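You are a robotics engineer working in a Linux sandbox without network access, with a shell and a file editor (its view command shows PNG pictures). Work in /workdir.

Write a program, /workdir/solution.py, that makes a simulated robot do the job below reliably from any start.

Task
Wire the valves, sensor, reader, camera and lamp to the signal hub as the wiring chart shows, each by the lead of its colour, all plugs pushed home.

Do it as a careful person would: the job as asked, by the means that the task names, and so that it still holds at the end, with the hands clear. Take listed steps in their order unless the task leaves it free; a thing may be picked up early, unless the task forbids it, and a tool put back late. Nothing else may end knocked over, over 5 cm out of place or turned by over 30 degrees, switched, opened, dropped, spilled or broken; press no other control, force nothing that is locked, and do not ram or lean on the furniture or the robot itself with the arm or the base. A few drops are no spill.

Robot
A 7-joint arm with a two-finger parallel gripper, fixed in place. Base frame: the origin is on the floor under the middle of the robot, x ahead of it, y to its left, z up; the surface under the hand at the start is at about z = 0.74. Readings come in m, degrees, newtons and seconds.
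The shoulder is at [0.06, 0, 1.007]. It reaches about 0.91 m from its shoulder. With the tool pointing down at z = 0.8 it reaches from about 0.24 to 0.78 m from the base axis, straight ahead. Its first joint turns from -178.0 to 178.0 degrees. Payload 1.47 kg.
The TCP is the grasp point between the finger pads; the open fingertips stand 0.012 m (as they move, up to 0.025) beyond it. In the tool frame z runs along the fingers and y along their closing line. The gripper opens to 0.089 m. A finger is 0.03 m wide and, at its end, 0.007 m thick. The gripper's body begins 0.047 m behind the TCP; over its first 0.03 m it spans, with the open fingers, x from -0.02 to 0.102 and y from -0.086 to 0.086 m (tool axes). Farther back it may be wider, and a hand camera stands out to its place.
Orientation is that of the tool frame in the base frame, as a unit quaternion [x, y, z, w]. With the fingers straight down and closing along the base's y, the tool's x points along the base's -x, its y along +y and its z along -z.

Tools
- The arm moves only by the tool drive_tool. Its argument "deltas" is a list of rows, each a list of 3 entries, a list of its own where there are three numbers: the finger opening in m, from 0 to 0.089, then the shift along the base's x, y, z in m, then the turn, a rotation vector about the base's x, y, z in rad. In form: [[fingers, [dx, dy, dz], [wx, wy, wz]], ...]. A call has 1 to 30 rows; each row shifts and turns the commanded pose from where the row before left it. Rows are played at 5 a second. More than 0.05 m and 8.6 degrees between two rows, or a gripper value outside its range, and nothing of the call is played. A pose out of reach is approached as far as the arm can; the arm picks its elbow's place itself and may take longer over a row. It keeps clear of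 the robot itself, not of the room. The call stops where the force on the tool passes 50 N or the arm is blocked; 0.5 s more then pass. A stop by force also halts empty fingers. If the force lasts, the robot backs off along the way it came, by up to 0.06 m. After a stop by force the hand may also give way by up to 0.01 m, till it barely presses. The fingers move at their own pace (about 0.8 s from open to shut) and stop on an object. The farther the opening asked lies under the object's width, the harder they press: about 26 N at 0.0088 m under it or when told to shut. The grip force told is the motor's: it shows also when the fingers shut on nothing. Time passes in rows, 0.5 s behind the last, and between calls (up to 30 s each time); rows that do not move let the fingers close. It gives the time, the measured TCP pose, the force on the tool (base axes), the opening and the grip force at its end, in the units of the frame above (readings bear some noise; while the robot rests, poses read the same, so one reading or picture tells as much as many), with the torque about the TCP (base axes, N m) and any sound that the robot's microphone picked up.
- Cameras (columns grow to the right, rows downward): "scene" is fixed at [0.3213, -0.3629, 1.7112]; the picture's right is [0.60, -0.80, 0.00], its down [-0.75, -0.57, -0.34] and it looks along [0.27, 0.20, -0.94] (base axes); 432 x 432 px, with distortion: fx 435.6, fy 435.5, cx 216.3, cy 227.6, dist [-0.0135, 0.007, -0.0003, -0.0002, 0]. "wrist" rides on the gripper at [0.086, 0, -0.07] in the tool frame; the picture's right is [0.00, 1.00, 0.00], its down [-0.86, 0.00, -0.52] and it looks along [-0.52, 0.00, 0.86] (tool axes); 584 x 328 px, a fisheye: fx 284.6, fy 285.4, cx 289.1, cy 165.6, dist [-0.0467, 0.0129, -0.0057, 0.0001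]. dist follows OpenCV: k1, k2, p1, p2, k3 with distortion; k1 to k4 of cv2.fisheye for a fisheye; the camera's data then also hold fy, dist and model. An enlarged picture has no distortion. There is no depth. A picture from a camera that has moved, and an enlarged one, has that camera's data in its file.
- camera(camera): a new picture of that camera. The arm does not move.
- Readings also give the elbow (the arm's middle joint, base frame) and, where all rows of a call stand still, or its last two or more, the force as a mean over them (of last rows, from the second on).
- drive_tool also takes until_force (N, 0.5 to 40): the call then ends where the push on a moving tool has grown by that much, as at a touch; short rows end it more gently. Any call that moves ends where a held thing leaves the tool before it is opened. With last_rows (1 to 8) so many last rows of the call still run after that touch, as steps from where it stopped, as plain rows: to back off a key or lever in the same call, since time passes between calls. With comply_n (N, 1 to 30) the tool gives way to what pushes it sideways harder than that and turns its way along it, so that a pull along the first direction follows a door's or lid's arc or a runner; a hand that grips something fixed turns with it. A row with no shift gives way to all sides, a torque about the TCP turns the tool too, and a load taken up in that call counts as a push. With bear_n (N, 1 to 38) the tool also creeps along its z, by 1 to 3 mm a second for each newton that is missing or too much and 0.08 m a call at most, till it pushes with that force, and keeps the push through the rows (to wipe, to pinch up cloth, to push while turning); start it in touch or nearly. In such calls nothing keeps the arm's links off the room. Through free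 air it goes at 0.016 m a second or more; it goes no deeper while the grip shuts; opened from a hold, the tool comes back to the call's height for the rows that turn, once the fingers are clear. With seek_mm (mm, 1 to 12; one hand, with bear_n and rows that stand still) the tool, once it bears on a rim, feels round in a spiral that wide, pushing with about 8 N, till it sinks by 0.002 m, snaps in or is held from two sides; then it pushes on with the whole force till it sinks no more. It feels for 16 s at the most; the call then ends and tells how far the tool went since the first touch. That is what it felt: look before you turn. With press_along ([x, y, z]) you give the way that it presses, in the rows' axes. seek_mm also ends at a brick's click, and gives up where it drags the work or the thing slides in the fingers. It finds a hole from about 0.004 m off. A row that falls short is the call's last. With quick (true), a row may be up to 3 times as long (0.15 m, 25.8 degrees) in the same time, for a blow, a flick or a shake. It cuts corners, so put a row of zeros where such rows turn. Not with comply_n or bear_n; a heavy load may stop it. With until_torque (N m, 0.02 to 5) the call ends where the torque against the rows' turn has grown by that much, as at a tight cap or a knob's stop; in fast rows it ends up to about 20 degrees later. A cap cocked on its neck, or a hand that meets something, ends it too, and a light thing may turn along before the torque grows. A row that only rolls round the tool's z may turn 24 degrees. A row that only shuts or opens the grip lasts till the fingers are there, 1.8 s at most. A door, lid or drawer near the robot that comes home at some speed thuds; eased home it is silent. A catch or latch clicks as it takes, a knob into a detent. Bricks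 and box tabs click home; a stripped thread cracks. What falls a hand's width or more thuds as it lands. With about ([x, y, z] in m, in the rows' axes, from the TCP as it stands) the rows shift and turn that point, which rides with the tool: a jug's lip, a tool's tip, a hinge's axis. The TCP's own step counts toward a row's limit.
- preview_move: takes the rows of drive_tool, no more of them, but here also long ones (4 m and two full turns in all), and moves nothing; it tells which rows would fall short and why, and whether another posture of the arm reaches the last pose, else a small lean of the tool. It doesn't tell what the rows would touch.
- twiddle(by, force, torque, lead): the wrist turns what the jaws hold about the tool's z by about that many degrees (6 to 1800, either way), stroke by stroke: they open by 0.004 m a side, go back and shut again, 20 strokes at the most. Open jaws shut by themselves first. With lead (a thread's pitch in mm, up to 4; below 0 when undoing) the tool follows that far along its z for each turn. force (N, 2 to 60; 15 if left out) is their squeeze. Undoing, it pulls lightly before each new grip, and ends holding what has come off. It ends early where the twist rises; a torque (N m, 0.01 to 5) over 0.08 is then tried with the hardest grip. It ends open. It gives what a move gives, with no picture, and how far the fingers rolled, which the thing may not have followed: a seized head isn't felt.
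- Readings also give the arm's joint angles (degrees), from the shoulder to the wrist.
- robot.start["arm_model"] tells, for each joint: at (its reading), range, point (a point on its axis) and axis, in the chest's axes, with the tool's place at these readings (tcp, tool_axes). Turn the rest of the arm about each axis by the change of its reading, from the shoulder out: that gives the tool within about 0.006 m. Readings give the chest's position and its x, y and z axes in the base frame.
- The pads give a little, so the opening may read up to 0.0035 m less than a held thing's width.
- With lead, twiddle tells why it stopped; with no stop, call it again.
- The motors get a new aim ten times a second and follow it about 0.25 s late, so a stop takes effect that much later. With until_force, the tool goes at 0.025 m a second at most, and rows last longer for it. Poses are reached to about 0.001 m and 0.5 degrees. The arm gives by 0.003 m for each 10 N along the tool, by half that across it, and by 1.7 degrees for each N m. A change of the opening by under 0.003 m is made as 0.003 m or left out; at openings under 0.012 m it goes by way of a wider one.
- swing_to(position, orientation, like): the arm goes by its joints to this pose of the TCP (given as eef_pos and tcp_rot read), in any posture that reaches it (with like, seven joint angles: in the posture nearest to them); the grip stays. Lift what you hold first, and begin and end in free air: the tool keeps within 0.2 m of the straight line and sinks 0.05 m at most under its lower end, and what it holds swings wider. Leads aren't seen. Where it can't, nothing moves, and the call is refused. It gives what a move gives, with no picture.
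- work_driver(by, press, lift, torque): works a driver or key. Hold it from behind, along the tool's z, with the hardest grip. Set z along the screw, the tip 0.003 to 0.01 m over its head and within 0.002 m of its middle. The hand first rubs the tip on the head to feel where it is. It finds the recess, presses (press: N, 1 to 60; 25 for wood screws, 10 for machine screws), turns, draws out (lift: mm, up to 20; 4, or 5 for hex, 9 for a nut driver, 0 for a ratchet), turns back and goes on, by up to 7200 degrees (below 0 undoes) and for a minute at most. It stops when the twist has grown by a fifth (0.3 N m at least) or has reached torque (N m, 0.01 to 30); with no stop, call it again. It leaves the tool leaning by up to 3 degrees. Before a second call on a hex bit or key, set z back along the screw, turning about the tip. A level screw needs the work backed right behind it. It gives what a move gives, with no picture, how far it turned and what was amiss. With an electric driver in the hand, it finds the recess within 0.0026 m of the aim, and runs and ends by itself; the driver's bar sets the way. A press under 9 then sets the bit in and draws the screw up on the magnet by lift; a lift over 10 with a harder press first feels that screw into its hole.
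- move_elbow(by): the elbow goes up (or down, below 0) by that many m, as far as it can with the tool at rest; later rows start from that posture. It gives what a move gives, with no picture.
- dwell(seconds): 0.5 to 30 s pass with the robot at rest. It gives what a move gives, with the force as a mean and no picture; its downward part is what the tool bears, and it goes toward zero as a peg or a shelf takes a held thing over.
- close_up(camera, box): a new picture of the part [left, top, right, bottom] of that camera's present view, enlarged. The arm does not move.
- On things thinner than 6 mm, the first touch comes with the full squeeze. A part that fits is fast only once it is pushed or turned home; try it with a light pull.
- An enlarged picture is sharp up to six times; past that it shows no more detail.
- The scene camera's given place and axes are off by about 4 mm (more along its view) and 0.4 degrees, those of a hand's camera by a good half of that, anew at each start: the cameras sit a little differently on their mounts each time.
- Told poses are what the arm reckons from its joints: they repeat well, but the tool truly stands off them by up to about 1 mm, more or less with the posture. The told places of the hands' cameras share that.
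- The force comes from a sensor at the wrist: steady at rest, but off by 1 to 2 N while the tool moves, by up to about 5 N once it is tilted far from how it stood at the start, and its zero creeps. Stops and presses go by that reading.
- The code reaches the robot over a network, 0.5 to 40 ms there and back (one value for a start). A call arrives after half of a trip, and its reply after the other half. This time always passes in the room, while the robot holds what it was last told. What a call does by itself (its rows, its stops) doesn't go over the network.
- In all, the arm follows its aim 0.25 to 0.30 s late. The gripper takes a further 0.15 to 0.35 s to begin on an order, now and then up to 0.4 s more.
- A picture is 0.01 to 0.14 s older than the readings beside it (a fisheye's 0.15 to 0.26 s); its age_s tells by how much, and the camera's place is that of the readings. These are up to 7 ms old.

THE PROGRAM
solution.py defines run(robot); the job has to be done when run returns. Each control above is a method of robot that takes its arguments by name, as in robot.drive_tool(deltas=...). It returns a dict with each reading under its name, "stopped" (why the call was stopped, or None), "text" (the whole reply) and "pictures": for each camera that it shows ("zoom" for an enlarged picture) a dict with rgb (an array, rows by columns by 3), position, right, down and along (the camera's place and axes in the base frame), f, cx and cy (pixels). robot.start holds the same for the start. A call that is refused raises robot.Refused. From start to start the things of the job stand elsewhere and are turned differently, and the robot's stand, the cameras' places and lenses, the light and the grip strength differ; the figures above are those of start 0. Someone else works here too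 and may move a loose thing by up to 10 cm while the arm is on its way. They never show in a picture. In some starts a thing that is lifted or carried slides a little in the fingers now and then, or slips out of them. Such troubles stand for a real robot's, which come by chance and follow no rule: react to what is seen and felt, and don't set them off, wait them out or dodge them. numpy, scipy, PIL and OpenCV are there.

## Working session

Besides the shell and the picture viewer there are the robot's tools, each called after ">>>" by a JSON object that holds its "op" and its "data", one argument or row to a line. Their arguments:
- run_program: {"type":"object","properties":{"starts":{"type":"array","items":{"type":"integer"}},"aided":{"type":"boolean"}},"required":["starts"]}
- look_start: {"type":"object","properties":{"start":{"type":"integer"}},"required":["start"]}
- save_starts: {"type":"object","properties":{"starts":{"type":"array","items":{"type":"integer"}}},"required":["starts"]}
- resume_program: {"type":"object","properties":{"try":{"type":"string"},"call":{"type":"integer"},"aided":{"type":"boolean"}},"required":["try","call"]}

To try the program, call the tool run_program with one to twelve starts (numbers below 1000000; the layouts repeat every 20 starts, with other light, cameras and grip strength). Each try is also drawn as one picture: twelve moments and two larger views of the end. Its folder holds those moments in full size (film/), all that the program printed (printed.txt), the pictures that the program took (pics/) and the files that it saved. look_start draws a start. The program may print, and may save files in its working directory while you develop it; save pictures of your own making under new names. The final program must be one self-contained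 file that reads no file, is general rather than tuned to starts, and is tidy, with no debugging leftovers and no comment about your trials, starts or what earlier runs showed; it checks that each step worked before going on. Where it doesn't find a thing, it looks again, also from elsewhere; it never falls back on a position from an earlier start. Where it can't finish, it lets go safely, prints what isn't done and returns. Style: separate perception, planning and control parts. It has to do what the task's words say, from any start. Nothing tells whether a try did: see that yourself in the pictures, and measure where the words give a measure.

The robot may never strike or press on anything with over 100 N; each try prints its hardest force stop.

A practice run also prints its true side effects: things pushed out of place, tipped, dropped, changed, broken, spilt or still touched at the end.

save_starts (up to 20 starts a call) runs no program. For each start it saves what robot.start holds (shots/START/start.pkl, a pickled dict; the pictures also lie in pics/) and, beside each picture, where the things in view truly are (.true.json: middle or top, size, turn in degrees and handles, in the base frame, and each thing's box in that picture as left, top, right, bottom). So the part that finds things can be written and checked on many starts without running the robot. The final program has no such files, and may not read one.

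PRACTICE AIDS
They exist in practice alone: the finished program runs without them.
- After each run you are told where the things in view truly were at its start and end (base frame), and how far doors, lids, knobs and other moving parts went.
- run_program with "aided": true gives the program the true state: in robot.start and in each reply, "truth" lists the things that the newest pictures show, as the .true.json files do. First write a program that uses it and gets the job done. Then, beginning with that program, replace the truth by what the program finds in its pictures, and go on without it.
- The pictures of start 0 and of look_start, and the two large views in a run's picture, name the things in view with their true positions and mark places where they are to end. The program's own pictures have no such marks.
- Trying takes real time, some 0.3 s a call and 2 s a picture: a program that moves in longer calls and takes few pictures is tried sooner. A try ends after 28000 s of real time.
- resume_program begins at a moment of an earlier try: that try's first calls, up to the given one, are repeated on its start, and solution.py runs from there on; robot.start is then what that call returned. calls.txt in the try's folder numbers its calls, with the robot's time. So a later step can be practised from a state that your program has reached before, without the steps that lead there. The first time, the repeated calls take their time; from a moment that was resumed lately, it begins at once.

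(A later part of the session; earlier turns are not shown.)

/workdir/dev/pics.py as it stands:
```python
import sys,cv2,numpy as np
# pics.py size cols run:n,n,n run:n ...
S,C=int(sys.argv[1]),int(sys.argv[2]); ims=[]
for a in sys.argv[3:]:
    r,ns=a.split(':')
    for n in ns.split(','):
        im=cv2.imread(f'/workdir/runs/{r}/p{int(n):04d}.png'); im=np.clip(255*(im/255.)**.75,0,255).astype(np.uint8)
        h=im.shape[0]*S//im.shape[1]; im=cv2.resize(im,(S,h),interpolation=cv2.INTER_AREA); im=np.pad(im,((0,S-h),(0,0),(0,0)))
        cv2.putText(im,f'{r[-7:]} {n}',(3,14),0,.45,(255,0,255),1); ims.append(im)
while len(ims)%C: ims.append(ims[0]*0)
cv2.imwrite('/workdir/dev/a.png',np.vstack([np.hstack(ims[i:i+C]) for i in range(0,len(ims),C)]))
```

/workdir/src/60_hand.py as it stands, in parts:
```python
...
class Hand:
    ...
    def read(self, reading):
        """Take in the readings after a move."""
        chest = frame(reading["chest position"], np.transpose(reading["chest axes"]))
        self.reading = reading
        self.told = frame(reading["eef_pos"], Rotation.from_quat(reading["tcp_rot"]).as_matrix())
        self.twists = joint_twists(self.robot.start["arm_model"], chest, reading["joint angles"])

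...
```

```bash
cd /workdir/dev && cat mkresume.py; echo ----; cat resume.py; echo ----; cat side.py | head -40; python pics.py 420 4 025_start153:217,223,237,243,254,269,286,300
```

```text
import sys,re
run,call=sys.argv[1],int(sys.argv[2])
st=[l for l in open(f'/workdir/runs/{run}/printed.txt') if l.startswith('  STATE') and int(l.split()[1])<=call][-1]
open('/workdir/dev/resume.py','w').write(f'''
_STATE = dict({st[st.index('['):].strip()})
def survey(hand, offset):
    s = _pickle.loads({open("/workdir/runs/"+run+"/survey.pkl","rb").read()!r}); _pickle.dump(s, open('survey.pkl', 'wb'))
    rail = Rail(s['face'], [Socket(p, PLUG_KINDS[k], f'hub {{i+1}}') for i, (p, k) in enumerate(s['hub'])], [Socket(p, PLUG_KINDS[k]) for p, k in s['dev']])
    leads = [Lead(c, [rail.sockets[i] for i in ii]) for c, ii in s['leads']]
    hand.mount, hand.mount_error, hand.balance = s['hand_mount'], s['mount'], s['balance']
    for l in leads:
        for k, (f, g) in zip(l.sockets, _STATE[l.colour]): k.filled = k.home = bool(f); k.home_gap = g
    return rail, leads
_run2 = run
def run(robot):
    class R:
        Refused = robot.Refused
        start = dict(robot.dwell(seconds=0.5), pictures=robot.camera(camera='wrist')['pictures'])
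        def __getattr__(s, n): return getattr(robot, n)
    _run2(R())
''')
----

_STATE = dict([('red', [(1, -0.0001), (1, -0.0001)]), ('blue', [(1, 0.0002), (1, -0.0003)]), ('yellow', [(1, -0.0003), (1, 0.0003)]), ('black', [(1, -0.0006), (0, 0.0)]), ('green', [(1, 0.0), (1, -0.0008)]), ('purple', [(0, 0.0006), (1, -0.0004)])])
def survey(hand, offset):
    s = _pickle.loads(b'\x80\x04\x95\xaa\n\x00\x00\x00\x00\x00\x00}\x94(\x8c\x04face\x94\x8c\x16numpy._core.multiarray\x94\x8c\x0c_reconstruct\x94\x93\x94\x8c\x05numpy\x94\x8c\x07ndarray\x94\x93\x94K\x00\x85\x94C\x01b\x94\x87\x94R\x94(K\x01K\x04K\x04\x86\x94h\x05\x8c\x05dtype\x94\x93\x94\x8c\x02f8\x94\x89\x88\x87\x94R\x94(K\x03\x8c\x01<\x94NNNJ\xff\xff\xff\xffJ\xff\xff\xff\xffK\x00t\x94b\x89C\x80\xef\x97-\xc8\xfb\xff\xef?m\xef\x7f\x07)n`\xbf\x00\x00\x00\x00\x00\x00\x00\x00\x9b\xe7\x93\x8e\x84\xc1\xe6?t\xef\x7f\x07)n`?\xf1\x97-\xc8\xfb\xff\xef?\x00\x00\x00\x00\x00\x00\x00\x00;\x111n9r\xc2\xbf\x00\x00\x00\x00\x00\x00\x00\x00\x00\x00\x00\x00\x00\x00\x00\x00\x00\x00\x00\x00\x00\x00\xf0?\xc8V8>\xca\xef\xe8?\x00\x00\x00\x00\x00\x00\x00\x00\x00\x00\x00\x00\x00\x00\x00\x00\x00\x00\x00\x00\x00\x00\x00\x00\x00\x00\x00\x00\x00\x00\xf0?\x94t\x94b\x8c\x05mount\x94h\x04h\x07K\x00\x85\x94h\t\x87\x94R\x94(K\x01K\x06\x85\x94h\x11\x89C0\xe49x\x9bMU`\xbf\xe4\xd5P:i\tS?\xe2\xba\x88\xeb\xc45r?a\x1b\xf7C\xe4\xc3n\xbf\x00\x13\xb5\x1cN\xb1Z\xbfG\xf6\x1e7\x11\x82e\xbf\x94t\x94b\x8c\x07balance\x94h\x04h\x07K\x00\x85\x94h\t\x87\x94R\x94(K\x01K\x03\x85\x94h\x0e\x8c\x02f4\x94\x89\x88\x87\x94R\x94(K\x03h\x12NNNJ\xff\xff\xff\xffJ\xff\xff\xff\xffK\x00t\x94b\x89C\x0c\x03.\x84?\x18\xb4x?\xb3j\x7f?\x94t\x94b\x8c\nhand_mount\x94h\x04h\x07K\x00\x85\x94h\t\x87\x94R\x94(K\x01K\x04K\x04\x86\x94h\x11\x89C\x80\xbf\xa6\xc8\xc7W\x1eV?\xfd4J\xef5a\xeb\xbf\xe3\xef`\x9d?\x90\xe0\xbfLxWn\xb2\xc2\xb5?\xc1\x80\xbc\x16\xfe\xff\xef?O\x02e"N\x05S?\xe9s\xce$\xbd\x94F?@xEv.-M\xbf\x9b\x80\xce~?\xac\xe7>b!\x97\x93@\x90\xe0\xbf\xe7\xab\x16\x967a\xeb?@Fq\xbf\x8c\xde\xb1\xbf\x00\x00\x00\x00\x00\x00\x00\x00\x00\x00\x00\x00\x00\x00\x00\x00\x00\x00\x00\x00\x00\x00\x00\x00\x00\x00\x00\x00\x00\x00\xf0?\x94t\x94b\x8c\x03hub\x94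]\x94(h\x04h\x07K\x00\x85\x94h\t\x87\x94R\x94(K\x01K\x04K\x04\x86\x94h\x11\x89C\x80\xef\x97-\xc8\xfb\xff\xef?m\xef\x7f\x07)n`\xbf\x00\x00\x00\x00\x00\x00\x00\x00\xa7L\xce\xa7\xdf\xbf\xe6?t\xef\x7f\x07)n`?\xf1\x97-\xc8\xfb\xff\xef?\x00\x00\x00\x00\x00\x00\x00\x00|\xe3sN\xd4\x8c\xa6\xbf\x00\x00\x00\x00\x00\x00\x00\x00\x00\x00\x00\x00\x00\x00\x00\x00\x00\x00\x00\x00\x00\x00\xf0?\xc8V8>\xca\xef\xe8?\x00\x00\x00\x00\x00\x00\x00\x00\x00\x00\x00\x00\x00\x00\x00\x00\x00\x00\x00\x00\x00\x00\x00\x00\x00\x00\x00\x00\x00\x00\xf0?\x94t\x94bK\x00\x86\x94h\x04h\x07K\x00\x85\x94h\t\x87\x94R\x94(K\x01K\x04K\x04\x86\x94h\x11\x89C\x80\xef\x97-\xc8\xfb\xff\xef?m\xef\x7f\x07)n`\xbf\x00\x00\x00\x00\x00\x00\x00\x00\xa2A\xf6\x11\x88\xc0\xe6?t\xef\x7f\x07)n`?\xf1\x97-\xc8\xfb\xff\xef?\x00\x00\x00\x00\x00\x00\x00\x00\x94M$\x97x\x86\xb5\xbf\x00\x00\x00\x00\x00\x00\x00\x00\x00\x00\x00\x00\x00\x00\x00\x00\x00\x00\x00\x00\x00\x00\xf0?\xc8V8>\xca\xef\xe8?\x00\x00\x00\x00\x00\x00\x00\x00\x00\x00\x00\x00\x00\x00\x00\x00\x00\x00\x00\x00\x00\x00\x00\x00\x00\x00\x00\x00\x00\x00\xf0?\x94t\x94bK\x00\x86\x94h\x04h\x07K\x00\x85\x94h\t\x87\x94R\x94(K\x01K\x04K\x04\x86\x94h\x11\x89C\x80\xef\x97-\xc8\xfb\xff\xef?m\xef\x7f\x07)n`\xbf\x00\x00\x00\x00\x00\x00\x00\x00o#3\x950\xc1\xe6?t\xef\x7f\x07)n`?\xf1\x97-\xc8\xfb\xff\xef?\x00\x00\x00\x00\x00\x00\x00\x00\xd9\x8b\x02\xd3\r\xc8\xbf\xbf\x00\x00\x00\x00\x00\x00\x00\x00\x00\x00\x00\x00\x00\x00\x00\x00\x00\x00\x00\x00\x00\x00\xf0?\xc8V8>\xca\xef\xe8?\x00\x00\x00\x00\x00\x00\x00\x00\x00\x00\x00\x00\x00\x00\x00\x00\x00\x00\x00\x00\x00\x00\x00\x00\x00\x00\x00\x00\x00\x00\xf0?\x94t\x94bK\x01\x86\x94h\x04h\x07K\x00\x85\x94h\t\x87\x94R\x94(K\x01K\x04K\x04\x86\x94h\x11\x89C\x80\xef\x97-\xc8\xfb\xff\xef?m\xef\x7f\x07)n`\xbf\x00\x00\x00\x00\x00\x00\x00\x00\x11y\x9b\x01\xd9\xc1\xe6?t\xef\x7f\x07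)n`?\xf1\x97-\xc8\xfb\xff\xef?\x00\x00\x00\x00\x00\x00\x00\x00\xca\xe4\xb5\xab\x1f\x04\xc5\xbf\x00\x00\x00\x00\x00\x00\x00\x00\x00\x00\x00\x00\x00\x00\x00\x00\x00\x00\x00\x00\x00\x00\xf0?\xc8V8>\xca\xef\xe8?\x00\x00\x00\x00\x00\x00\x00\x00\x00\x00\x00\x00\x00\x00\x00\x00\x00\x00\x00\x00\x00\x00\x00\x00\x00\x00\x00\x00\x00\x00\xf0?\x94t\x94bK\x02\x86\x94h\x04h\x07K\x00\x85\x94h\t\x87\x94R\x94(K\x01K\x04K\x04\x86\x94h\x11\x89C\x80\xef\x97-\xc8\xfb\xff\xef?m\xef\x7f\x07)n`\xbf\x00\x00\x00\x00\x00\x00\x00\x00-\xfa\r\x10\x81\xc2\xe6?t\xef\x7f\x07)n`?\xf1\x97-\xc8\xfb\xff\xef?\x00\x00\x00\x00\x00\x00\x00\x00$\xe1so\\!\xca\xbf\x00\x00\x00\x00\x00\x00\x00\x00\x00\x00\x00\x00\x00\x00\x00\x00\x00\x00\x00\x00\x00\x00\xf0?\xc8V8>\xca\xef\xe8?\x00\x00\x00\x00\x00\x00\x00\x00\x00\x00\x00\x00\x00\x00\x00\x00\x00\x00\x00\x00\x00\x00\x00\x00\x00\x00\x00\x00\x00\x00\xf0?\x94t\x94bK\x00\x86\x94h\x04h\x07K\x00\x85\x94h\t\x87\x94R\x94(K\x01K\x04K\x04\x86\x94h\x11\x89C\x80\xef\x97-\xc8\xfb\xff\xef?m\xef\x7f\x07)n`\xbf\x00\x00\x00\x00\x00\x00\x00\x00B\xcbpP)\xc3\xe6?t\xef\x7f\x07)n`?\xf1\x97-\xc8\xfb\xff\xef?\x00\x00\x00\x00\x00\x00\x00\x00\xb4\xdb\xe6>\x1e@\xcf\xbf\x00\x00\x00\x00\x00\x00\x00\x00\x00\x00\x00\x00\x00\x00\x00\x00\x00\x00\x00\x00\x00\x00\xf0?\xc8V8>\xca\xef\xe8?\x00\x00\x00\x00\x00\x00\x00\x00\x00\x00\x00\x00\x00\x00\x00\x00\x00\x00\x00\x00\x00\x00\x00\x00\x00\x00\x00\x00\x00\x00\xf0?\x94t\x94bK\x03\x86\x94e\x8c\x03dev\x94]\x94(h\x04h\x07K\x00\x85\x94h\t\x87\x94R\x94(K\x01K\x04K\x04\x86\x94h\x11\x89C\x80\xef\x97-\xc8\xfb\xff\xef?m\xef\x7f\x07)n`\xbf\x00\x00\x00\x00\x00\x00\x00\x00n\xf4\xdcOO\xc4\xe6?t\xef\x7f\x07)n`?\xf1\x97-\xc8\xfb\xff\xef?\x00\x00\x00\x00\x00\x00\x00\x00\xef5n\x8f?\x19\xd4\xbf\x00\x00\x00\x00\x00\x00\x00\x00\x00\x00\x00\x00\x00\x00\x00\x00\x00\x00\x00\x00\x00\x00\xf0?\xc8V8>\xca\xef\xe8?\x00\x00\x00\x00\x00\x00\x00\x00\x00\x00\x00\x00\x00\x00\x00\x00\x00\x00\x00\x00\x00\x00\x00\x00\x00\x00\x00\x00\x00\x00\xf0?\x94t\x94bK\x02\x86\x94h\x04h\x07K\x00\x85\x94h\t\x87\x94R\x94(K\x01K\x04K\x04\x86\x94h\x11\x89C\x80\xef\x97-\xc8\xfb\xff\xef?m\xef\x7f\x07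)n`\xbf\x00\x00\x00\x00\x00\x00\x00\x00\xcev[\x07\xa2\xbc\xe6?t\xef\x7f\x07)n`?\xf1\x97-\xc8\xfb\xff\xef?\x00\x00\x00\x00\x00\x00\x00\x00\xad\xdex\x04\xf8\x9b\xc3?\x00\x00\x00\x00\x00\x00\x00\x00\x00\x00\x00\x00\x00\x00\x00\x00\x00\x00\x00\x00\x00\x00\xf0?\xc8V8>\xca\xef\xe8?\x00\x00\x00\x00\x00\x00\x00\x00\x00\x00\x00\x00\x00\x00\x00\x00\x00\x00\x00\x00\x00\x00\x00\x00\x00\x00\x00\x00\x00\x00\xf0?\x94t\x94bK\x00\x86\x94h\x04h\x07K\x00\x85\x94h\t\x87\x94R\x94(K\x01K\x04K\x04\x86\x94h\x11\x89C\x80\xef\x97-\xc8\xfb\xff\xef?m\xef\x7f\x07)n`\xbf\x00\x00\x00\x00\x00\x00\x00\x00\xf2]\xd5\x9c[\xbd\xe6?t\xef\x7f\x07)n`?\xf1\x97-\xc8\xfb\xff\xef?\x00\x00\x00\x00\x00\x00\x00\x00Z\x0b\xc6q^\xec\xbb?\x00\x00\x00\x00\x00\x00\x00\x00\x00\x00\x00\x00\x00\x00\x00\x00\x00\x00\x00\x00\x00\x00\xf0?\xc8V8>\xca\xef\xe8?\x00\x00\x00\x00\x00\x00\x00\x00\x00\x00\x00\x00\x00\x00\x00\x00\x00\x00\x00\x00\x00\x00\x00\x00\x00\x00\x00\x00\x00\x00\xf0?\x94t\x94bK\x00\x86\x94h\x04h\x07K\x00\x85\x94h\t\x87\x94R\x94(K\x01K\x04K\x04\x86\x94h\x11\x89C\x80\xef\x97-\xc8\xfb\xff\xef?m\xef\x7f\x07)n`\xbf\x00\x00\x00\x00\x00\x00\x00\x00(Zx\x90\x97\xbe\xe6?t\xef\x7f\x07)n`?\xf1\x97-\xc8\xfb\xff\xef?\x00\x00\x00\x00\x00\x00\x00\x00l\xd1 \x1e\x19c\xa1?\x00\x00\x00\x00\x00\x00\x00\x00\x00\x00\x00\x00\x00\x00\x00\x00\x00\x00\x00\x00\x00\x00\xf0?\xc8V8>\xca\xef\xe8?\x00\x00\x00\x00\x00\x00\x00\x00\x00\x00\x00\x00\x00\x00\x00\x00\x00\x00\x00\x00\x00\x00\x00\x00\x00\x00\x00\x00\x00\x00\xf0?\x94t\x94bK\x01\x86\x94h\x04h\x07K\x00\x85\x94h\t\x87\x94R\x94(K\x01K\x04K\x04\x86\x94h\x11\x89C\x80\xef\x97-\xc8\xfb\xff\xef?m\xef\x7f\x07)n`\xbf\x00\x00\x00\x00\x00\x00\x00\x00\xcd\xf4\xeb\x9bm\xc5\xe6?t\xef\x7f\x07)n`?\xf1\x97-\xc8\xfb\xff\xef?\x00\x00\x00\x00\x00\x00\x00\x00i\xbfP\x14qt\xd8\xbf\x00\x00\x00\x00\x00\x00\x00\x00\x00\x00\x00\x00\x00\x00\x00\x00\x00\x00\x00\x00\x00\x00\xf0?\xc8V8>\xca\xef\xe8?\x00\x00\x00\x00\x00\x00\x00\x00\x00\x00\x00\x00\x00\x00\x00\x00\x00\x00\x00\x00\x00\x00\x00\x00\x00\x00\x00\x00\x00\x00\xf0?\x94t\x94bK\x03\x86\x94h\x04h\x07K\x00\x85\x94h\t\x87\x94R\x94(K\x01K\x04K\x04\x86\x94h\x11\x89C\x80\xef\x97-\xc8\xfb\xff\xef?m\xef\x7f\x07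)n`\xbf\x00\x00\x00\x00\x00\x00\x00\x009h\xcd\x85\x8b\xc6\xe6?t\xef\x7f\x07)n`?\xf1\x97-\xc8\xfb\xff\xef?\x00\x00\x00\x00\x00\x00\x00\x00n>5,$\xce\xdc\xbf\x00\x00\x00\x00\x00\x00\x00\x00\x00\x00\x00\x00\x00\x00\x00\x00\x00\x00\x00\x00\x00\x00\xf0?\xc8V8>\xca\xef\xe8?\x00\x00\x00\x00\x00\x00\x00\x00\x00\x00\x00\x00\x00\x00\x00\x00\x00\x00\x00\x00\x00\x00\x00\x00\x00\x00\x00\x00\x00\x00\xf0?\x94t\x94bK\x00\x86\x94e\x8c\x05leads\x94]\x94(\x8c\x03red\x94]\x94(K\x07K\x01e\x86\x94\x8c\x04blue\x94]\x94(K\x08K\x00e\x86\x94\x8c\x06yellow\x94]\x94(K\tK\x02e\x86\x94\x8c\x05black\x94]\x94(K\x03K\x06e\x86\x94\x8c\x05green\x94]\x94(K\x04K\x0be\x86\x94\x8c\x06purple\x94]\x94(K\x05K\ne\x86\x94eu.'); _pickle.dump(s, open('survey.pkl', 'wb'))
    rail = Rail(s['face'], [Socket(p, PLUG_KINDS[k], f'hub {i+1}') for i, (p, k) in enumerate(s['hub'])], [Socket(p, PLUG_KINDS[k]) for p, k in s['dev']])
    leads = [Lead(c, [rail.sockets[i] for i in ii]) for c, ii in s['leads']]
    hand.mount, hand.mount_error, hand.balance = s['hand_mount'], s['mount'], s['balance']
    for l in leads:
        for k, (f, g) in zip(l.sockets, _STATE[l.colour]): k.filled = k.home = bool(f); k.home_gap = g
    return rail, leads
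_run2 = run
def run(robot):
    class R:
        Refused = robot.Refused
        start = dict(robot.dwell(seconds=0.5), pictures=robot.camera(camera='wrist')['pictures'])
        def __getattr__(s, n): return getattr(robot, n)
    _run2(R())
----

def _scenario(self):
    self.lookout.scan_table()
    colour = 'purple' if int(abs(self.rail.pose[1, 3]) * 1e3) % 2 else 'black'
    lead = next(l for l in self.leads if l.colour == colour); _COL[0] = colour
    def fresh():
        for _ in range(2):
            st = [s for s in steps_of(self.leads, self.rail) if s.lead is lead and s.socket.name.startswith('hub')]
            if not st or lead.missing: self.lookout.scan_table(); continue
            tm = self.lookout.look_down(st[0].plug[:3, 3])
        st = [s for s in steps_of(self.leads, self.rail) if s.lead is lead and s.socket.name.startswith('hub')][0]
        st.socket.grips.clear()
        try: return st, self.lookout.inspect(st), tm
        except Trouble:
            if st.lead.nearest(st.plug) is st.plug: st.lead.forget(st.plug)
            raise
    turned = 0
    for k in range(7):
        try:
            st, around, tm = fresh()
            print('RESULT', k, colour, 'on_side', st.on_side, _fmt(st.plug))
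            if turned and not st.on_side and k > 3: break
            grip = plan_tow(around)
            if st.on_side:
                self.tow(around, grip, tm); turned += 1
            else:
                grip = min(around.grips(0.039, 0), key=lambda g: g.cost, default=grip)
                posture = choose_posture([grip.tool], self.hand.posture)
                with self.handling(lead, grip.tool) as h:
                    h.take(st.plug, grip); here = h.place; sg = 1 if posture is ELBOW_RIGHT else -1
                    p = level((-.1, here[1, 3] + 0.02 * sg, 0.02), yaw_of(here)); h.refuge = None
                    h.lead_along(p, p @ turn('x', (70 + 5 * (k % 3)) * sg * (-1 if k % 4 == 3 else 1)))
                    self.hand.feel(frame((0, 0, -.05)) @ self.hand.pose, force=3.0)
                    self.hand.set_fingers(0.04)
        except Trouble as t: print('RESULT trouble', t)
    st, around, tm = fresh()
    attempt(self.serve, st, tm)
    print('RESULT in', st.socket.home)
Wiring.run = _scenario
```

View /workdir/dev/a.png

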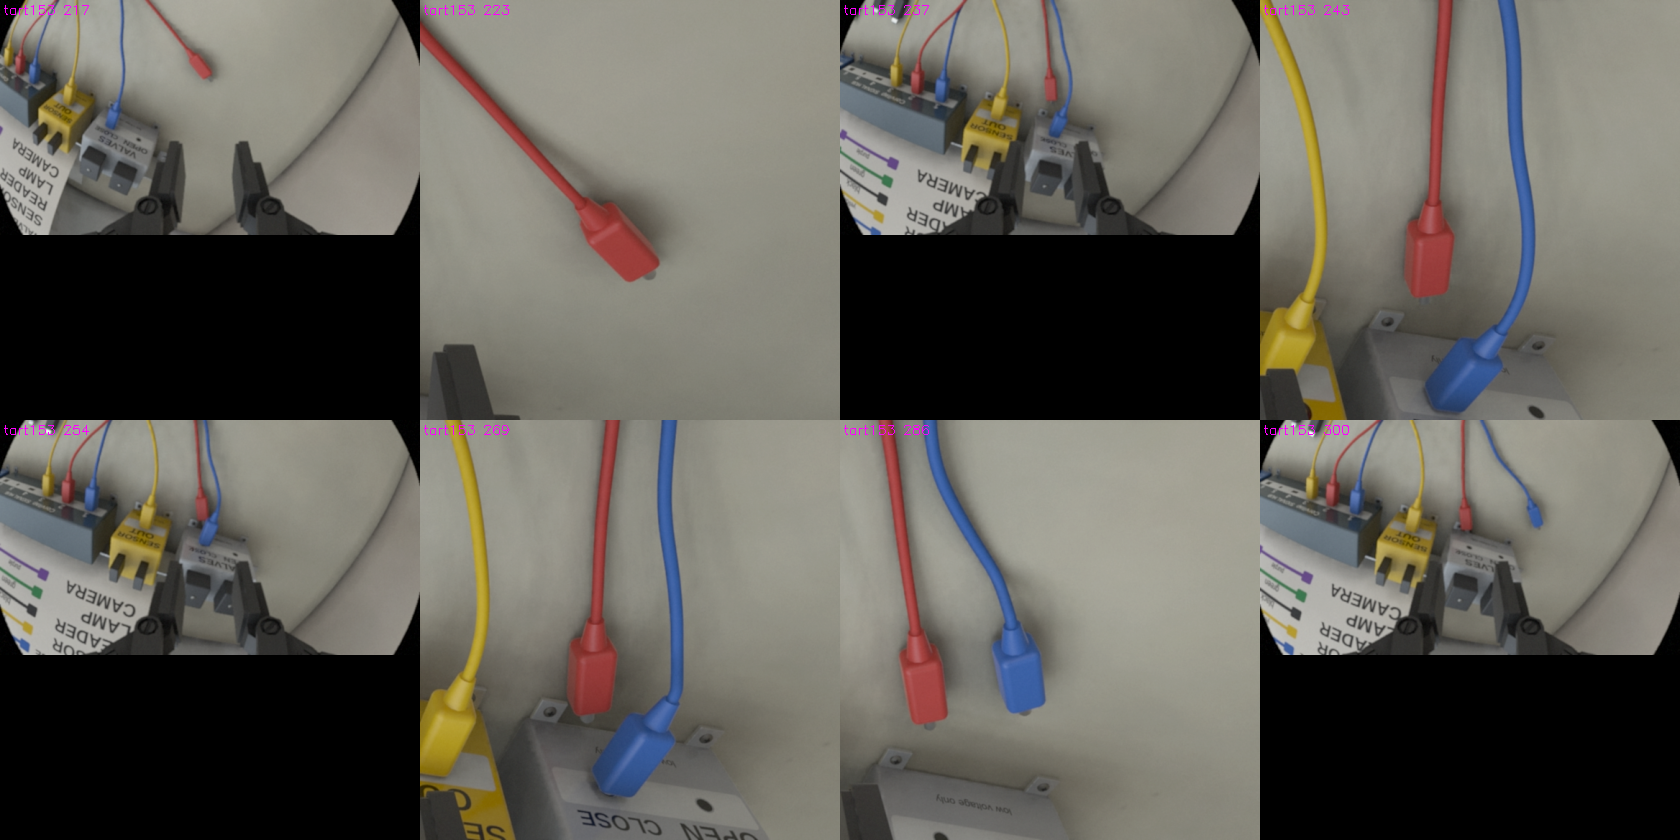

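```bash
cd /workdir/dev && cat > t61.py <<'E'
import re,glob,numpy as np
rows=[]
for f in sorted(glob.glob('../runs/02[015]*/printed.txt')+glob.glob('../runs/019*/printed.txt')):
    L=open(f).read().split('\n'); state=None
    for i,l in enumerate(L):
        if l.startswith('  STATE'): state=dict(eval(l[l.index('['):]))
        m=re.match(r'  plan_spot\[(\w+)@\(([\d.-]+),([\d.-]+),([\d.]+) y([\d.-]+).*?->(\w+),.* = \(([\d.-]+),([\d.-]+),[\d.]+ y([\d.-]+)',l)
        if not m: continue
        c=m[1]; p0=np.array([float(m[2]),float(m[3])]); y0=float(m[5]); sp=np.array([float(m[7]),float(m[8])]); ys=float(m[9])
        seen=None
        for k in L[i+1:i+60]:
            if 'TRUE' in k:
                t=np.array([[float(a) for a in x] for x in re.findall(r'\((\d+),(-?\d+),(\d+) y(-?\d+)',k.split('TRUE')[1])]).reshape(-1,4)
                if len(t):
                    fr=t[:,:2]+16*np.c_[np.cos(np.radians(t[:,3])),np.sin(np.radians(t[:,3]))]
                    j=np.argmin(np.linalg.norm(fr-sp,axis=1)+99*(t[:,2]>770))
                    if np.linalg.norm(fr[j]-sp)<60: seen=(fr[j],t[j,3])
                break
        if seen is None: continue
        u=lambda a:np.array([np.cos(np.radians(a)),np.sin(np.radians(a))])
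        bend=p0-213*u(y0); comp=213-np.linalg.norm(sp-bend); d=seen[0]-sp
        rows.append((comp,f[8:20],c[:3]+m[6],state[c],float(m[4])>770,np.round(p0),round(y0),np.round(sp),round(ys),'creep %.0f side %.0f turn %.0f'%(d@u(ys),d@u(ys+90),seen[1]-ys)))
for r in sorted(rows,key=lambda r:r[0]):
    if r[0]>5 or r[3]!='00' or abs(float(r[-1].split()[1]))>4: print('%.0f'%r[0],*r[1:])
print(len(rows))
E
python t61.py
```

```text
-65 025_start149 bluD 00 False [594. 184.] 12 [619. 290.] 24 creep -7 side 1 turn 11
-64 020_start129 bluD 00 False [595. 185.] 12 [619. 290.] 24 creep -8 side 1 turn 11
-62 025_start153 bluD 02 False [653. 276.] 38 [665. 354.] 48 creep -12 side -4 turn -2
-59 021_start107 bluD 00 False [612. 141.] 12 [635. 240.] 23 creep -11 side -1 turn 13
-58 020_start107 bluD 00 False [612. 141.] 12 [634. 239.] 24 creep -9 side -1 turn 12
-58 019_start107 bluD 00 False [614. 141.] 12 [635. 239.] 23 creep -10 side 1 turn 13
-57 021_start127 bluD 00 False [611. 144.] 13 [633. 241.] 24 creep -7 side -1 turn 14
-53 021_start128 bluD 00 False [615. 239.] 18 [619. 340.] 30 creep -10 side -0 turn 10
-53 019_start108 bluD 00 False [614. 239.] 18 [619. 340.] 30 creep -7 side 0 turn 10
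-49 019_start113 redD 02 False [556. 249.] 60 [620. 264.] 55 creep 6 side -2 turn -1
-40 021_start134 greD 20 False [ 560. -351.] -67 [ 648. -341.] -50 creep -0 side 1 turn 1
-37 019_start111 bluD 00 False [590. 308.] 36 [547. 397.] 48 creep -6 side 1 turn 12
-33 025_start153 bluD 02 False [673. 288.] 29 [665. 354.] 48 creep -7 side -4 turn -2
-32 019_start102 redH2 00 False [576. 165.] -20 [619. 265.] -6 creep -5 side 1 turn 2
-28 025_start153 bluD 02 False [677. 291.] 29 [665. 354.] 48 creep -5 side -4 turn -4
-23 021_start131 bluD 00 False [532. 376.] 71 [544. 396.] 70 creep -11 side -2 turn 2
-20 025_start143 blaD 00 False [614. -70.] 79 [650. -60.] 74 creep -7 side -2 turn -8
-17 020_start134 greD 20 False [ 543. -344.] -83 [ 558. -359.] -82 creep -1 side 1 turn 0
-16 020_start134 greD 20 False [ 561. -351.] -67 [ 588. -356.] -64 creep -0 side 1 turn -1
-15 020_start134 greD 20 False [ 588. -356.] -66 [ 603. -366.] -64 creep -0 side 0 turn -3
-15 020_start134 greD 20 False [ 542. -338.] -83 [ 543. -353.] -83 creep 0 side 1 turn 0
-15 021_start131 bluD 00 False [542. 385.] 73 [544. 400.] 74 creep -13 side -3 turn 0
-14 020_start107 greD 20 False [ 621. -483.] -67 [ 634. -493.] -66 creep -0 side 2 turn -1
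-13 021_start107 bluD 00 False [606. 220.] 55 [590. 245.] 59 creep -8 side -1 turn 7
-13 025_start149 bluD 00 False [590. 271.] 59 [574. 295.] 62 creep -8 side 1 turn 7
-13 021_start128 bluD 00 False [592. 321.] 57 [574. 345.] 61 creep -10 side -0 turn 8
-12 020_start107 bluD 00 False [606. 219.] 55 [589. 244.] 59 creep -8 side 0 turn 7
-11 020_start129 bluD 00 False [591. 274.] 58 [574. 295.] 61 creep -8 side 1 turn 7
-11 020_start107 greD 20 False [ 634. -492.] -66 [ 649. -497.] -65 creep -16 side 3 turn 1
-11 020_start107 greD 20 False [ 645. -483.] -64 [ 649. -493.] -64 creep -6 side 2 turn 1
-11 021_start127 bluD 00 False [604. 224.] 56 [588. 246.] 60 creep -7 side 1 turn 6
-10 020_start134 greD 20 False [ 542. -340.] -82 [ 543. -350.] -82 creep -1 side 0 turn -0
-10 020_start134 greD 20 False [ 542. -340.] -80 [ 543. -350.] -80 creep -1 side 1 turn -0
-10 020_start134 greD 20 False [ 543. -340.] -81 [ 543. -350.] -81 creep -1 side 0 turn -1
-10 020_start134 greD 20 False [ 543. -339.] -82 [ 543. -349.] -82 creep 1 side 1 turn -1
-10 020_start134 greD 20 False [ 543. -340.] -82 [ 543. -350.] -83 creep -1 side 0 turn -0
-10 020_start134 greD 20 False [ 543. -340.] -82 [ 543. -350.] -82 creep -1 side -1 turn -0
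-10 020_start107 greD 20 False [ 632. -483.] -66 [ 634. -493.] -66 creep -2 side 1 turn -1
-10 020_start134 greD 20 False [ 544. -339.] -83 [ 543. -349.] -83 creep -1 side 1 turn -0
-4 020_start107 greD 20 False [ 608. -490.] -69 [ 619. -490.] -68 creep 0 side 1 turn -1
1 020_start134 greD 20 False [ 603. -366.] -67 [ 588. -371.] -69 creep -1 side 0 turn -2
3 021_start127 greD 20 False [ 597. -488.] -67 [ 649. -453.] -52 creep -1 side -0 turn -0
4 020_start134 greD 20 False [ 587. -370.] -72 [ 573. -370.] -73 creep -1 side 0 turn -2
6 021_start125 blaD 00 False [ 676. -122.] 13 [ 665. -102.] 16 creep -0 side 0 turn 1
6 019_start115 greD 00 False [ 605. -439.] -12 [ 590. -467.] -16 creep -1 side 1 turn -0
7 021_start127 redD 00 False [613.  12.] -38 [648. 107.] -24 creep 2 side 2 turn 10
7 025_start155 greD 00 False [ 605. -437.] -11 [ 590. -466.] -16 creep -2 side 1 turn -0
7 019_start108 greD 00 False [ 663. -330.] -5 [ 649. -366.] -10 creep -1 side 0 turn -0
7 019_start112 bluH1 00 False [670. 140.] -6 [650. 242.] 8 creep -1 side 2 turn 4
7 021_start132 bluH1 00 False [671. 141.] -6 [650. 243.] 8 creep -1 side 1 turn 3
7 021_start128 greD 00 False [ 664. -330.] -4 [ 651. -366.] -10 creep -2 side 0 turn -0
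7 019_start108 redD 00 False [612.  98.] -38 [649. 207.] -23 creep -1 side 3 turn 7
8 021_start128 greH5 00 False [ 662. -276.] 2 [ 651. -322.] -4 creep -1 side -1 turn -3
9 019_start111 bluH1 00 False [599. 382.] 55 [607. 364.] 53 creep -1 side 0 turn -1
9 020_start107 greD 20 False [ 619. -491.] -69 [ 619. -481.] -68 creep 2 side 3 turn 1
9 019_start108 greH5 00 False [ 662. -276.] 2 [ 649. -322.] -4 creep -0 side -1 turn -4
10 020_start107 greD 20 False [ 635. -493.] -67 [ 634. -483.] -66 creep -2 side 0 turn 0
10 020_start134 greD 20 False [ 542. -349.] -80 [ 543. -339.] -80 creep -0 side -1 turn -1
10 020_start134 greD 20 False [ 542. -350.] -82 [ 543. -340.] -82 creep -1 side 0 turn -0
10 020_start134 greD 20 False [ 543. -350.] -82 [ 543. -340.] -81 creep -1 side 1 turn 0
10 020_start134 greD 20 False [ 542. -349.] -82 [ 543. -339.] -82 creep -0 side 0 turn 0
10 020_start134 greD 20 False [ 543. -349.] -81 [ 543. -339.] -81 creep -0 side 0 turn -0
10 020_start134 greD 20 False [ 543. -350.] -83 [ 543. -340.] -83 creep -2 side 1 turn -0
10 020_start134 greD 20 False [ 543. -353.] -83 [ 543. -343.] -83 creep -0 side 1 turn 0
10 020_start134 greD 20 False [ 543. -348.] -83 [ 543. -338.] -82 creep -1 side 0 turn -0
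10 020_start134 greD 20 False [ 544. -350.] -83 [ 543. -340.] -83 creep -0 side 1 turn 1
11 025_start156 greD 00 False [ 583. -422.] 35 [ 590. -456.] 30 creep -1 side 0 turn 1
11 025_start146 redH2 00 False [611.  63.] -34 [635. 163.] -20 creep 1 side 2 turn 6
11 019_start113 redH2 00 False [606. 257.] 26 [604. 232.] 23 creep -1 side 2 turn -6
11 025_start146 blaH4 00 False [665. -83.] 4 [650. -59.] 8 creep -2 side 0 turn 0
11 020_start126 redH2 00 False [609.  62.] -34 [633. 163.] -20 creep 2 side 2 turn 6
11 019_start116 greD 00 False [ 583. -422.] 35 [ 590. -457.] 30 creep -1 side 0 turn -0
11 020_start126 blaH4 00 False [663. -84.] 4 [648. -59.] 8 creep -0 side 0 turn -1
12 020_start134 greD 20 False [ 557. -359.] -81 [ 543. -349.] -83 creep 0 side -0 turn 0
12 021_start136 greD 00 False [ 583. -422.] 35 [ 590. -456.] 30 creep -1 side -1 turn -0
12 020_start107 greD 00 False [ 652. -449.] -27 [ 604. -495.] -36 creep 1 side -1 turn -5
12 021_start125 blaH4 00 False [664. -72.] 13 [650. -63.] 15 creep 2 side -0 turn 0
12 021_start125 redD 00 False [652. 120.] -19 [650. 213.] -6 creep 0 side 2 turn 10
12 020_start129 redD 00 False [609.  49.] -42 [650. 156.] -27 creep -0 side 3 turn 13
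13 021_start127 greD 00 False [ 652. -448.] -27 [ 604. -493.] -36 creep 0 side -2 turn -4
13 021_start107 greD 00 False [ 652. -450.] -27 [ 603. -494.] -36 creep -0 side 0 turn -4
13 020_start134 greD 20 False [ 558. -360.] -77 [ 543. -350.] -79 creep -1 side -0 turn -1
13 019_start105 redD 00 False [653. 119.] -19 [650. 212.] -6 creep -0 side 3 turn 9
13 020_start134 greD 20 False [ 572. -370.] -75 [ 558. -360.] -76 creep 0 side 1 turn -0
13 025_start146 blaD 00 False [ 669. -135.] 4 [ 650. -103.] 9 creep -2 side 0 turn 1
13 020_start126 blaD 00 False [ 667. -135.] 4 [ 648. -103.] 9 creep 1 side -0 turn 1
13 019_start102 greH5 00 False [ 663. -199.] 2 [ 649. -226.] -2 creep -1 side -1 turn -1
13 021_start122 greH5 00 False [ 663. -196.] 2 [ 649. -222.] -2 creep -0 side 0 turn -1
14 020_start107 greD 20 False [ 605. -499.] -68 [ 604. -484.] -67 creep 6 side 1 turn -3
14 021_start133 redD 02 False [601. 347.] 67 [634. 312.] 55 creep 8 side -2 turn -1
15 019_start112 bluD 00 False [676. 192.] -6 [650. 286.] 7 creep 0 side 4 turn 10
15 021_start132 bluD 00 False [676. 193.] -7 [650. 287.] 6 creep -0 side 3 turn 11
16 021_start122 greD 00 False [ 665. -248.] 2 [ 649. -261.] 0 creep -0 side -1 turn 0
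16 020_start121 blaD 00 False [ 647. -173.] -9 [ 633. -158.] -7 creep 2 side -1 turn 1
16 021_start139 redH2 00 False [659. 141.] -16 [650. 216.] -6 creep -1 side 2 turn 4
17 025_start141 blaD 00 False [ 651. -174.] -9 [ 635. -159.] -7 creep -2 side 0 turn 2
18 020_start119 redH2 00 False [659. 141.] -16 [649. 216.] -6 creep -1 side 2 turn 4
18 019_start102 greD 00 False [ 667. -252.] 2 [ 649. -264.] 0 creep -3 side -0 turn -0
19 019_start105 blaD 00 False [ 676. -123.] 10 [650. -98.] 15 creep -0 side 1 turn 2
20 021_start107 greD 20 False [ 603. -500.] -68 [ 648. -450.] -51 creep 15 side 5 turn 0
20 021_start131 redD 00 False [676. 172.] -9 [650. 266.] 4 creep 1 side 2 turn 7
21 019_start116 redD 00 False [654.  22.] -24 [650. 111.] -12 creep -1 side 3 turn 9
22 021_start136 redD 00 False [653.  23.] -24 [650. 112.] -13 creep -0 side 3 turn 9
22 025_start156 redD 00 False [653.  23.] -24 [650. 112.] -13 creep -0 side 3 turn 9
22 020_start124 greH5 00 False [ 640. -370.] 8 [ 618. -418.] 1 creep -0 side 1 turn -2
23 025_start144 greH5 00 False [ 641. -370.] 8 [ 619. -417.] 2 creep -0 side -1 turn -2
24 019_start111 redD 00 False [678. 174.] -11 [652. 262.] 1 creep -1 side 2 turn 6
24 025_start158 greH5 00 False [ 604. -380.] 24 [ 590. -412.] 20 creep -1 side -1 turn -4
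25 020_start138 greH5 00 False [ 605. -380.] 24 [ 590. -413.] 20 creep -1 side -0 turn -4
25 019_start105 blaH4 00 False [665. -72.] 13 [635. -59.] 16 creep 15 side 3 turn 2
26 021_start131 redH2 00 False [673. 120.] -15 [650. 218.] -2 creep 2 side 2 turn 16
26 025_start149 redD 00 False [610.  47.] -41 [634. 156.] -27 creep 1 side 6 turn 16
29 019_start111 redH2 00 False [675. 121.] -17 [652. 218.] -4 creep 1 side 2 turn 17
29 025_start144 greD 00 False [ 647. -422.] 8 [ 619. -461.] 2 creep -0 side -1 turn -2
30 020_start124 greD 00 False [ 646. -421.] 8 [ 618. -462.] 2 creep 1 side 1 turn -1
31 021_start131 bluH1 00 False [544. 401.] 73 [544. 368.] 72 creep 4 side 3 turn 1
31 020_start119 redD 00 False [672. 190.] -16 [649. 260.] -7 creep 2 side 3 turn 6
31 021_start139 redD 00 False [674. 191.] -16 [650. 260.] -7 creep -0 side 2 turn 6
36 025_start153 redD 22 True [710. 304.] 0 [665. 249.] 38 creep 8 side -3 turn -13
36 025_start153 redD 22 True [710. 304.] 0 [665. 249.] 38 creep 11 side -3 turn -12
38 021_start128 redD 00 False [613.  98.] -38 [620. 207.] -24 creep 1 side 3 turn 8
42 025_start158 greD 00 False [ 624. -428.] 24 [ 590. -456.] 22 creep 4 side -4 turn -4
43 020_start138 greD 00 False [ 626. -428.] 24 [ 590. -457.] 22 creep 3 side -4 turn -4
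45 019_start111 redH2 20 False [712. 217.] 1 [667. 217.] 1 creep 22 side -17 turn -13
50 025_start153 redD 02 False [594. 346.] 66 [650. 231.] 44 creep 29 side -9 turn -20
53 019_start113 redH2 02 True [709.  66.] 0 [649. 111.] 7 creep 1 side -1 turn 1
56 019_start111 yelD 22 True [712. 184.] 0 [652. 149.] -5 creep 2 side 16 turn 35
59 025_start153 bluD 22 True [710. 260.] 0 [650. 280.] 42 creep -3 side -6 turn -4
60 019_start113 bluH1 02 True [709. 106.] 0 [649. 106.] 0 creep 8 side -5 turn -13
94 021_start122 bluD 02 False [603. 421.] 81 [648. 301.] 42 creep -1 side 0 turn 2
97 019_start113 redH2 02 True [709.  66.] 0 [589.  -4.] -13 creep 1 side -3 turn -14
327
```

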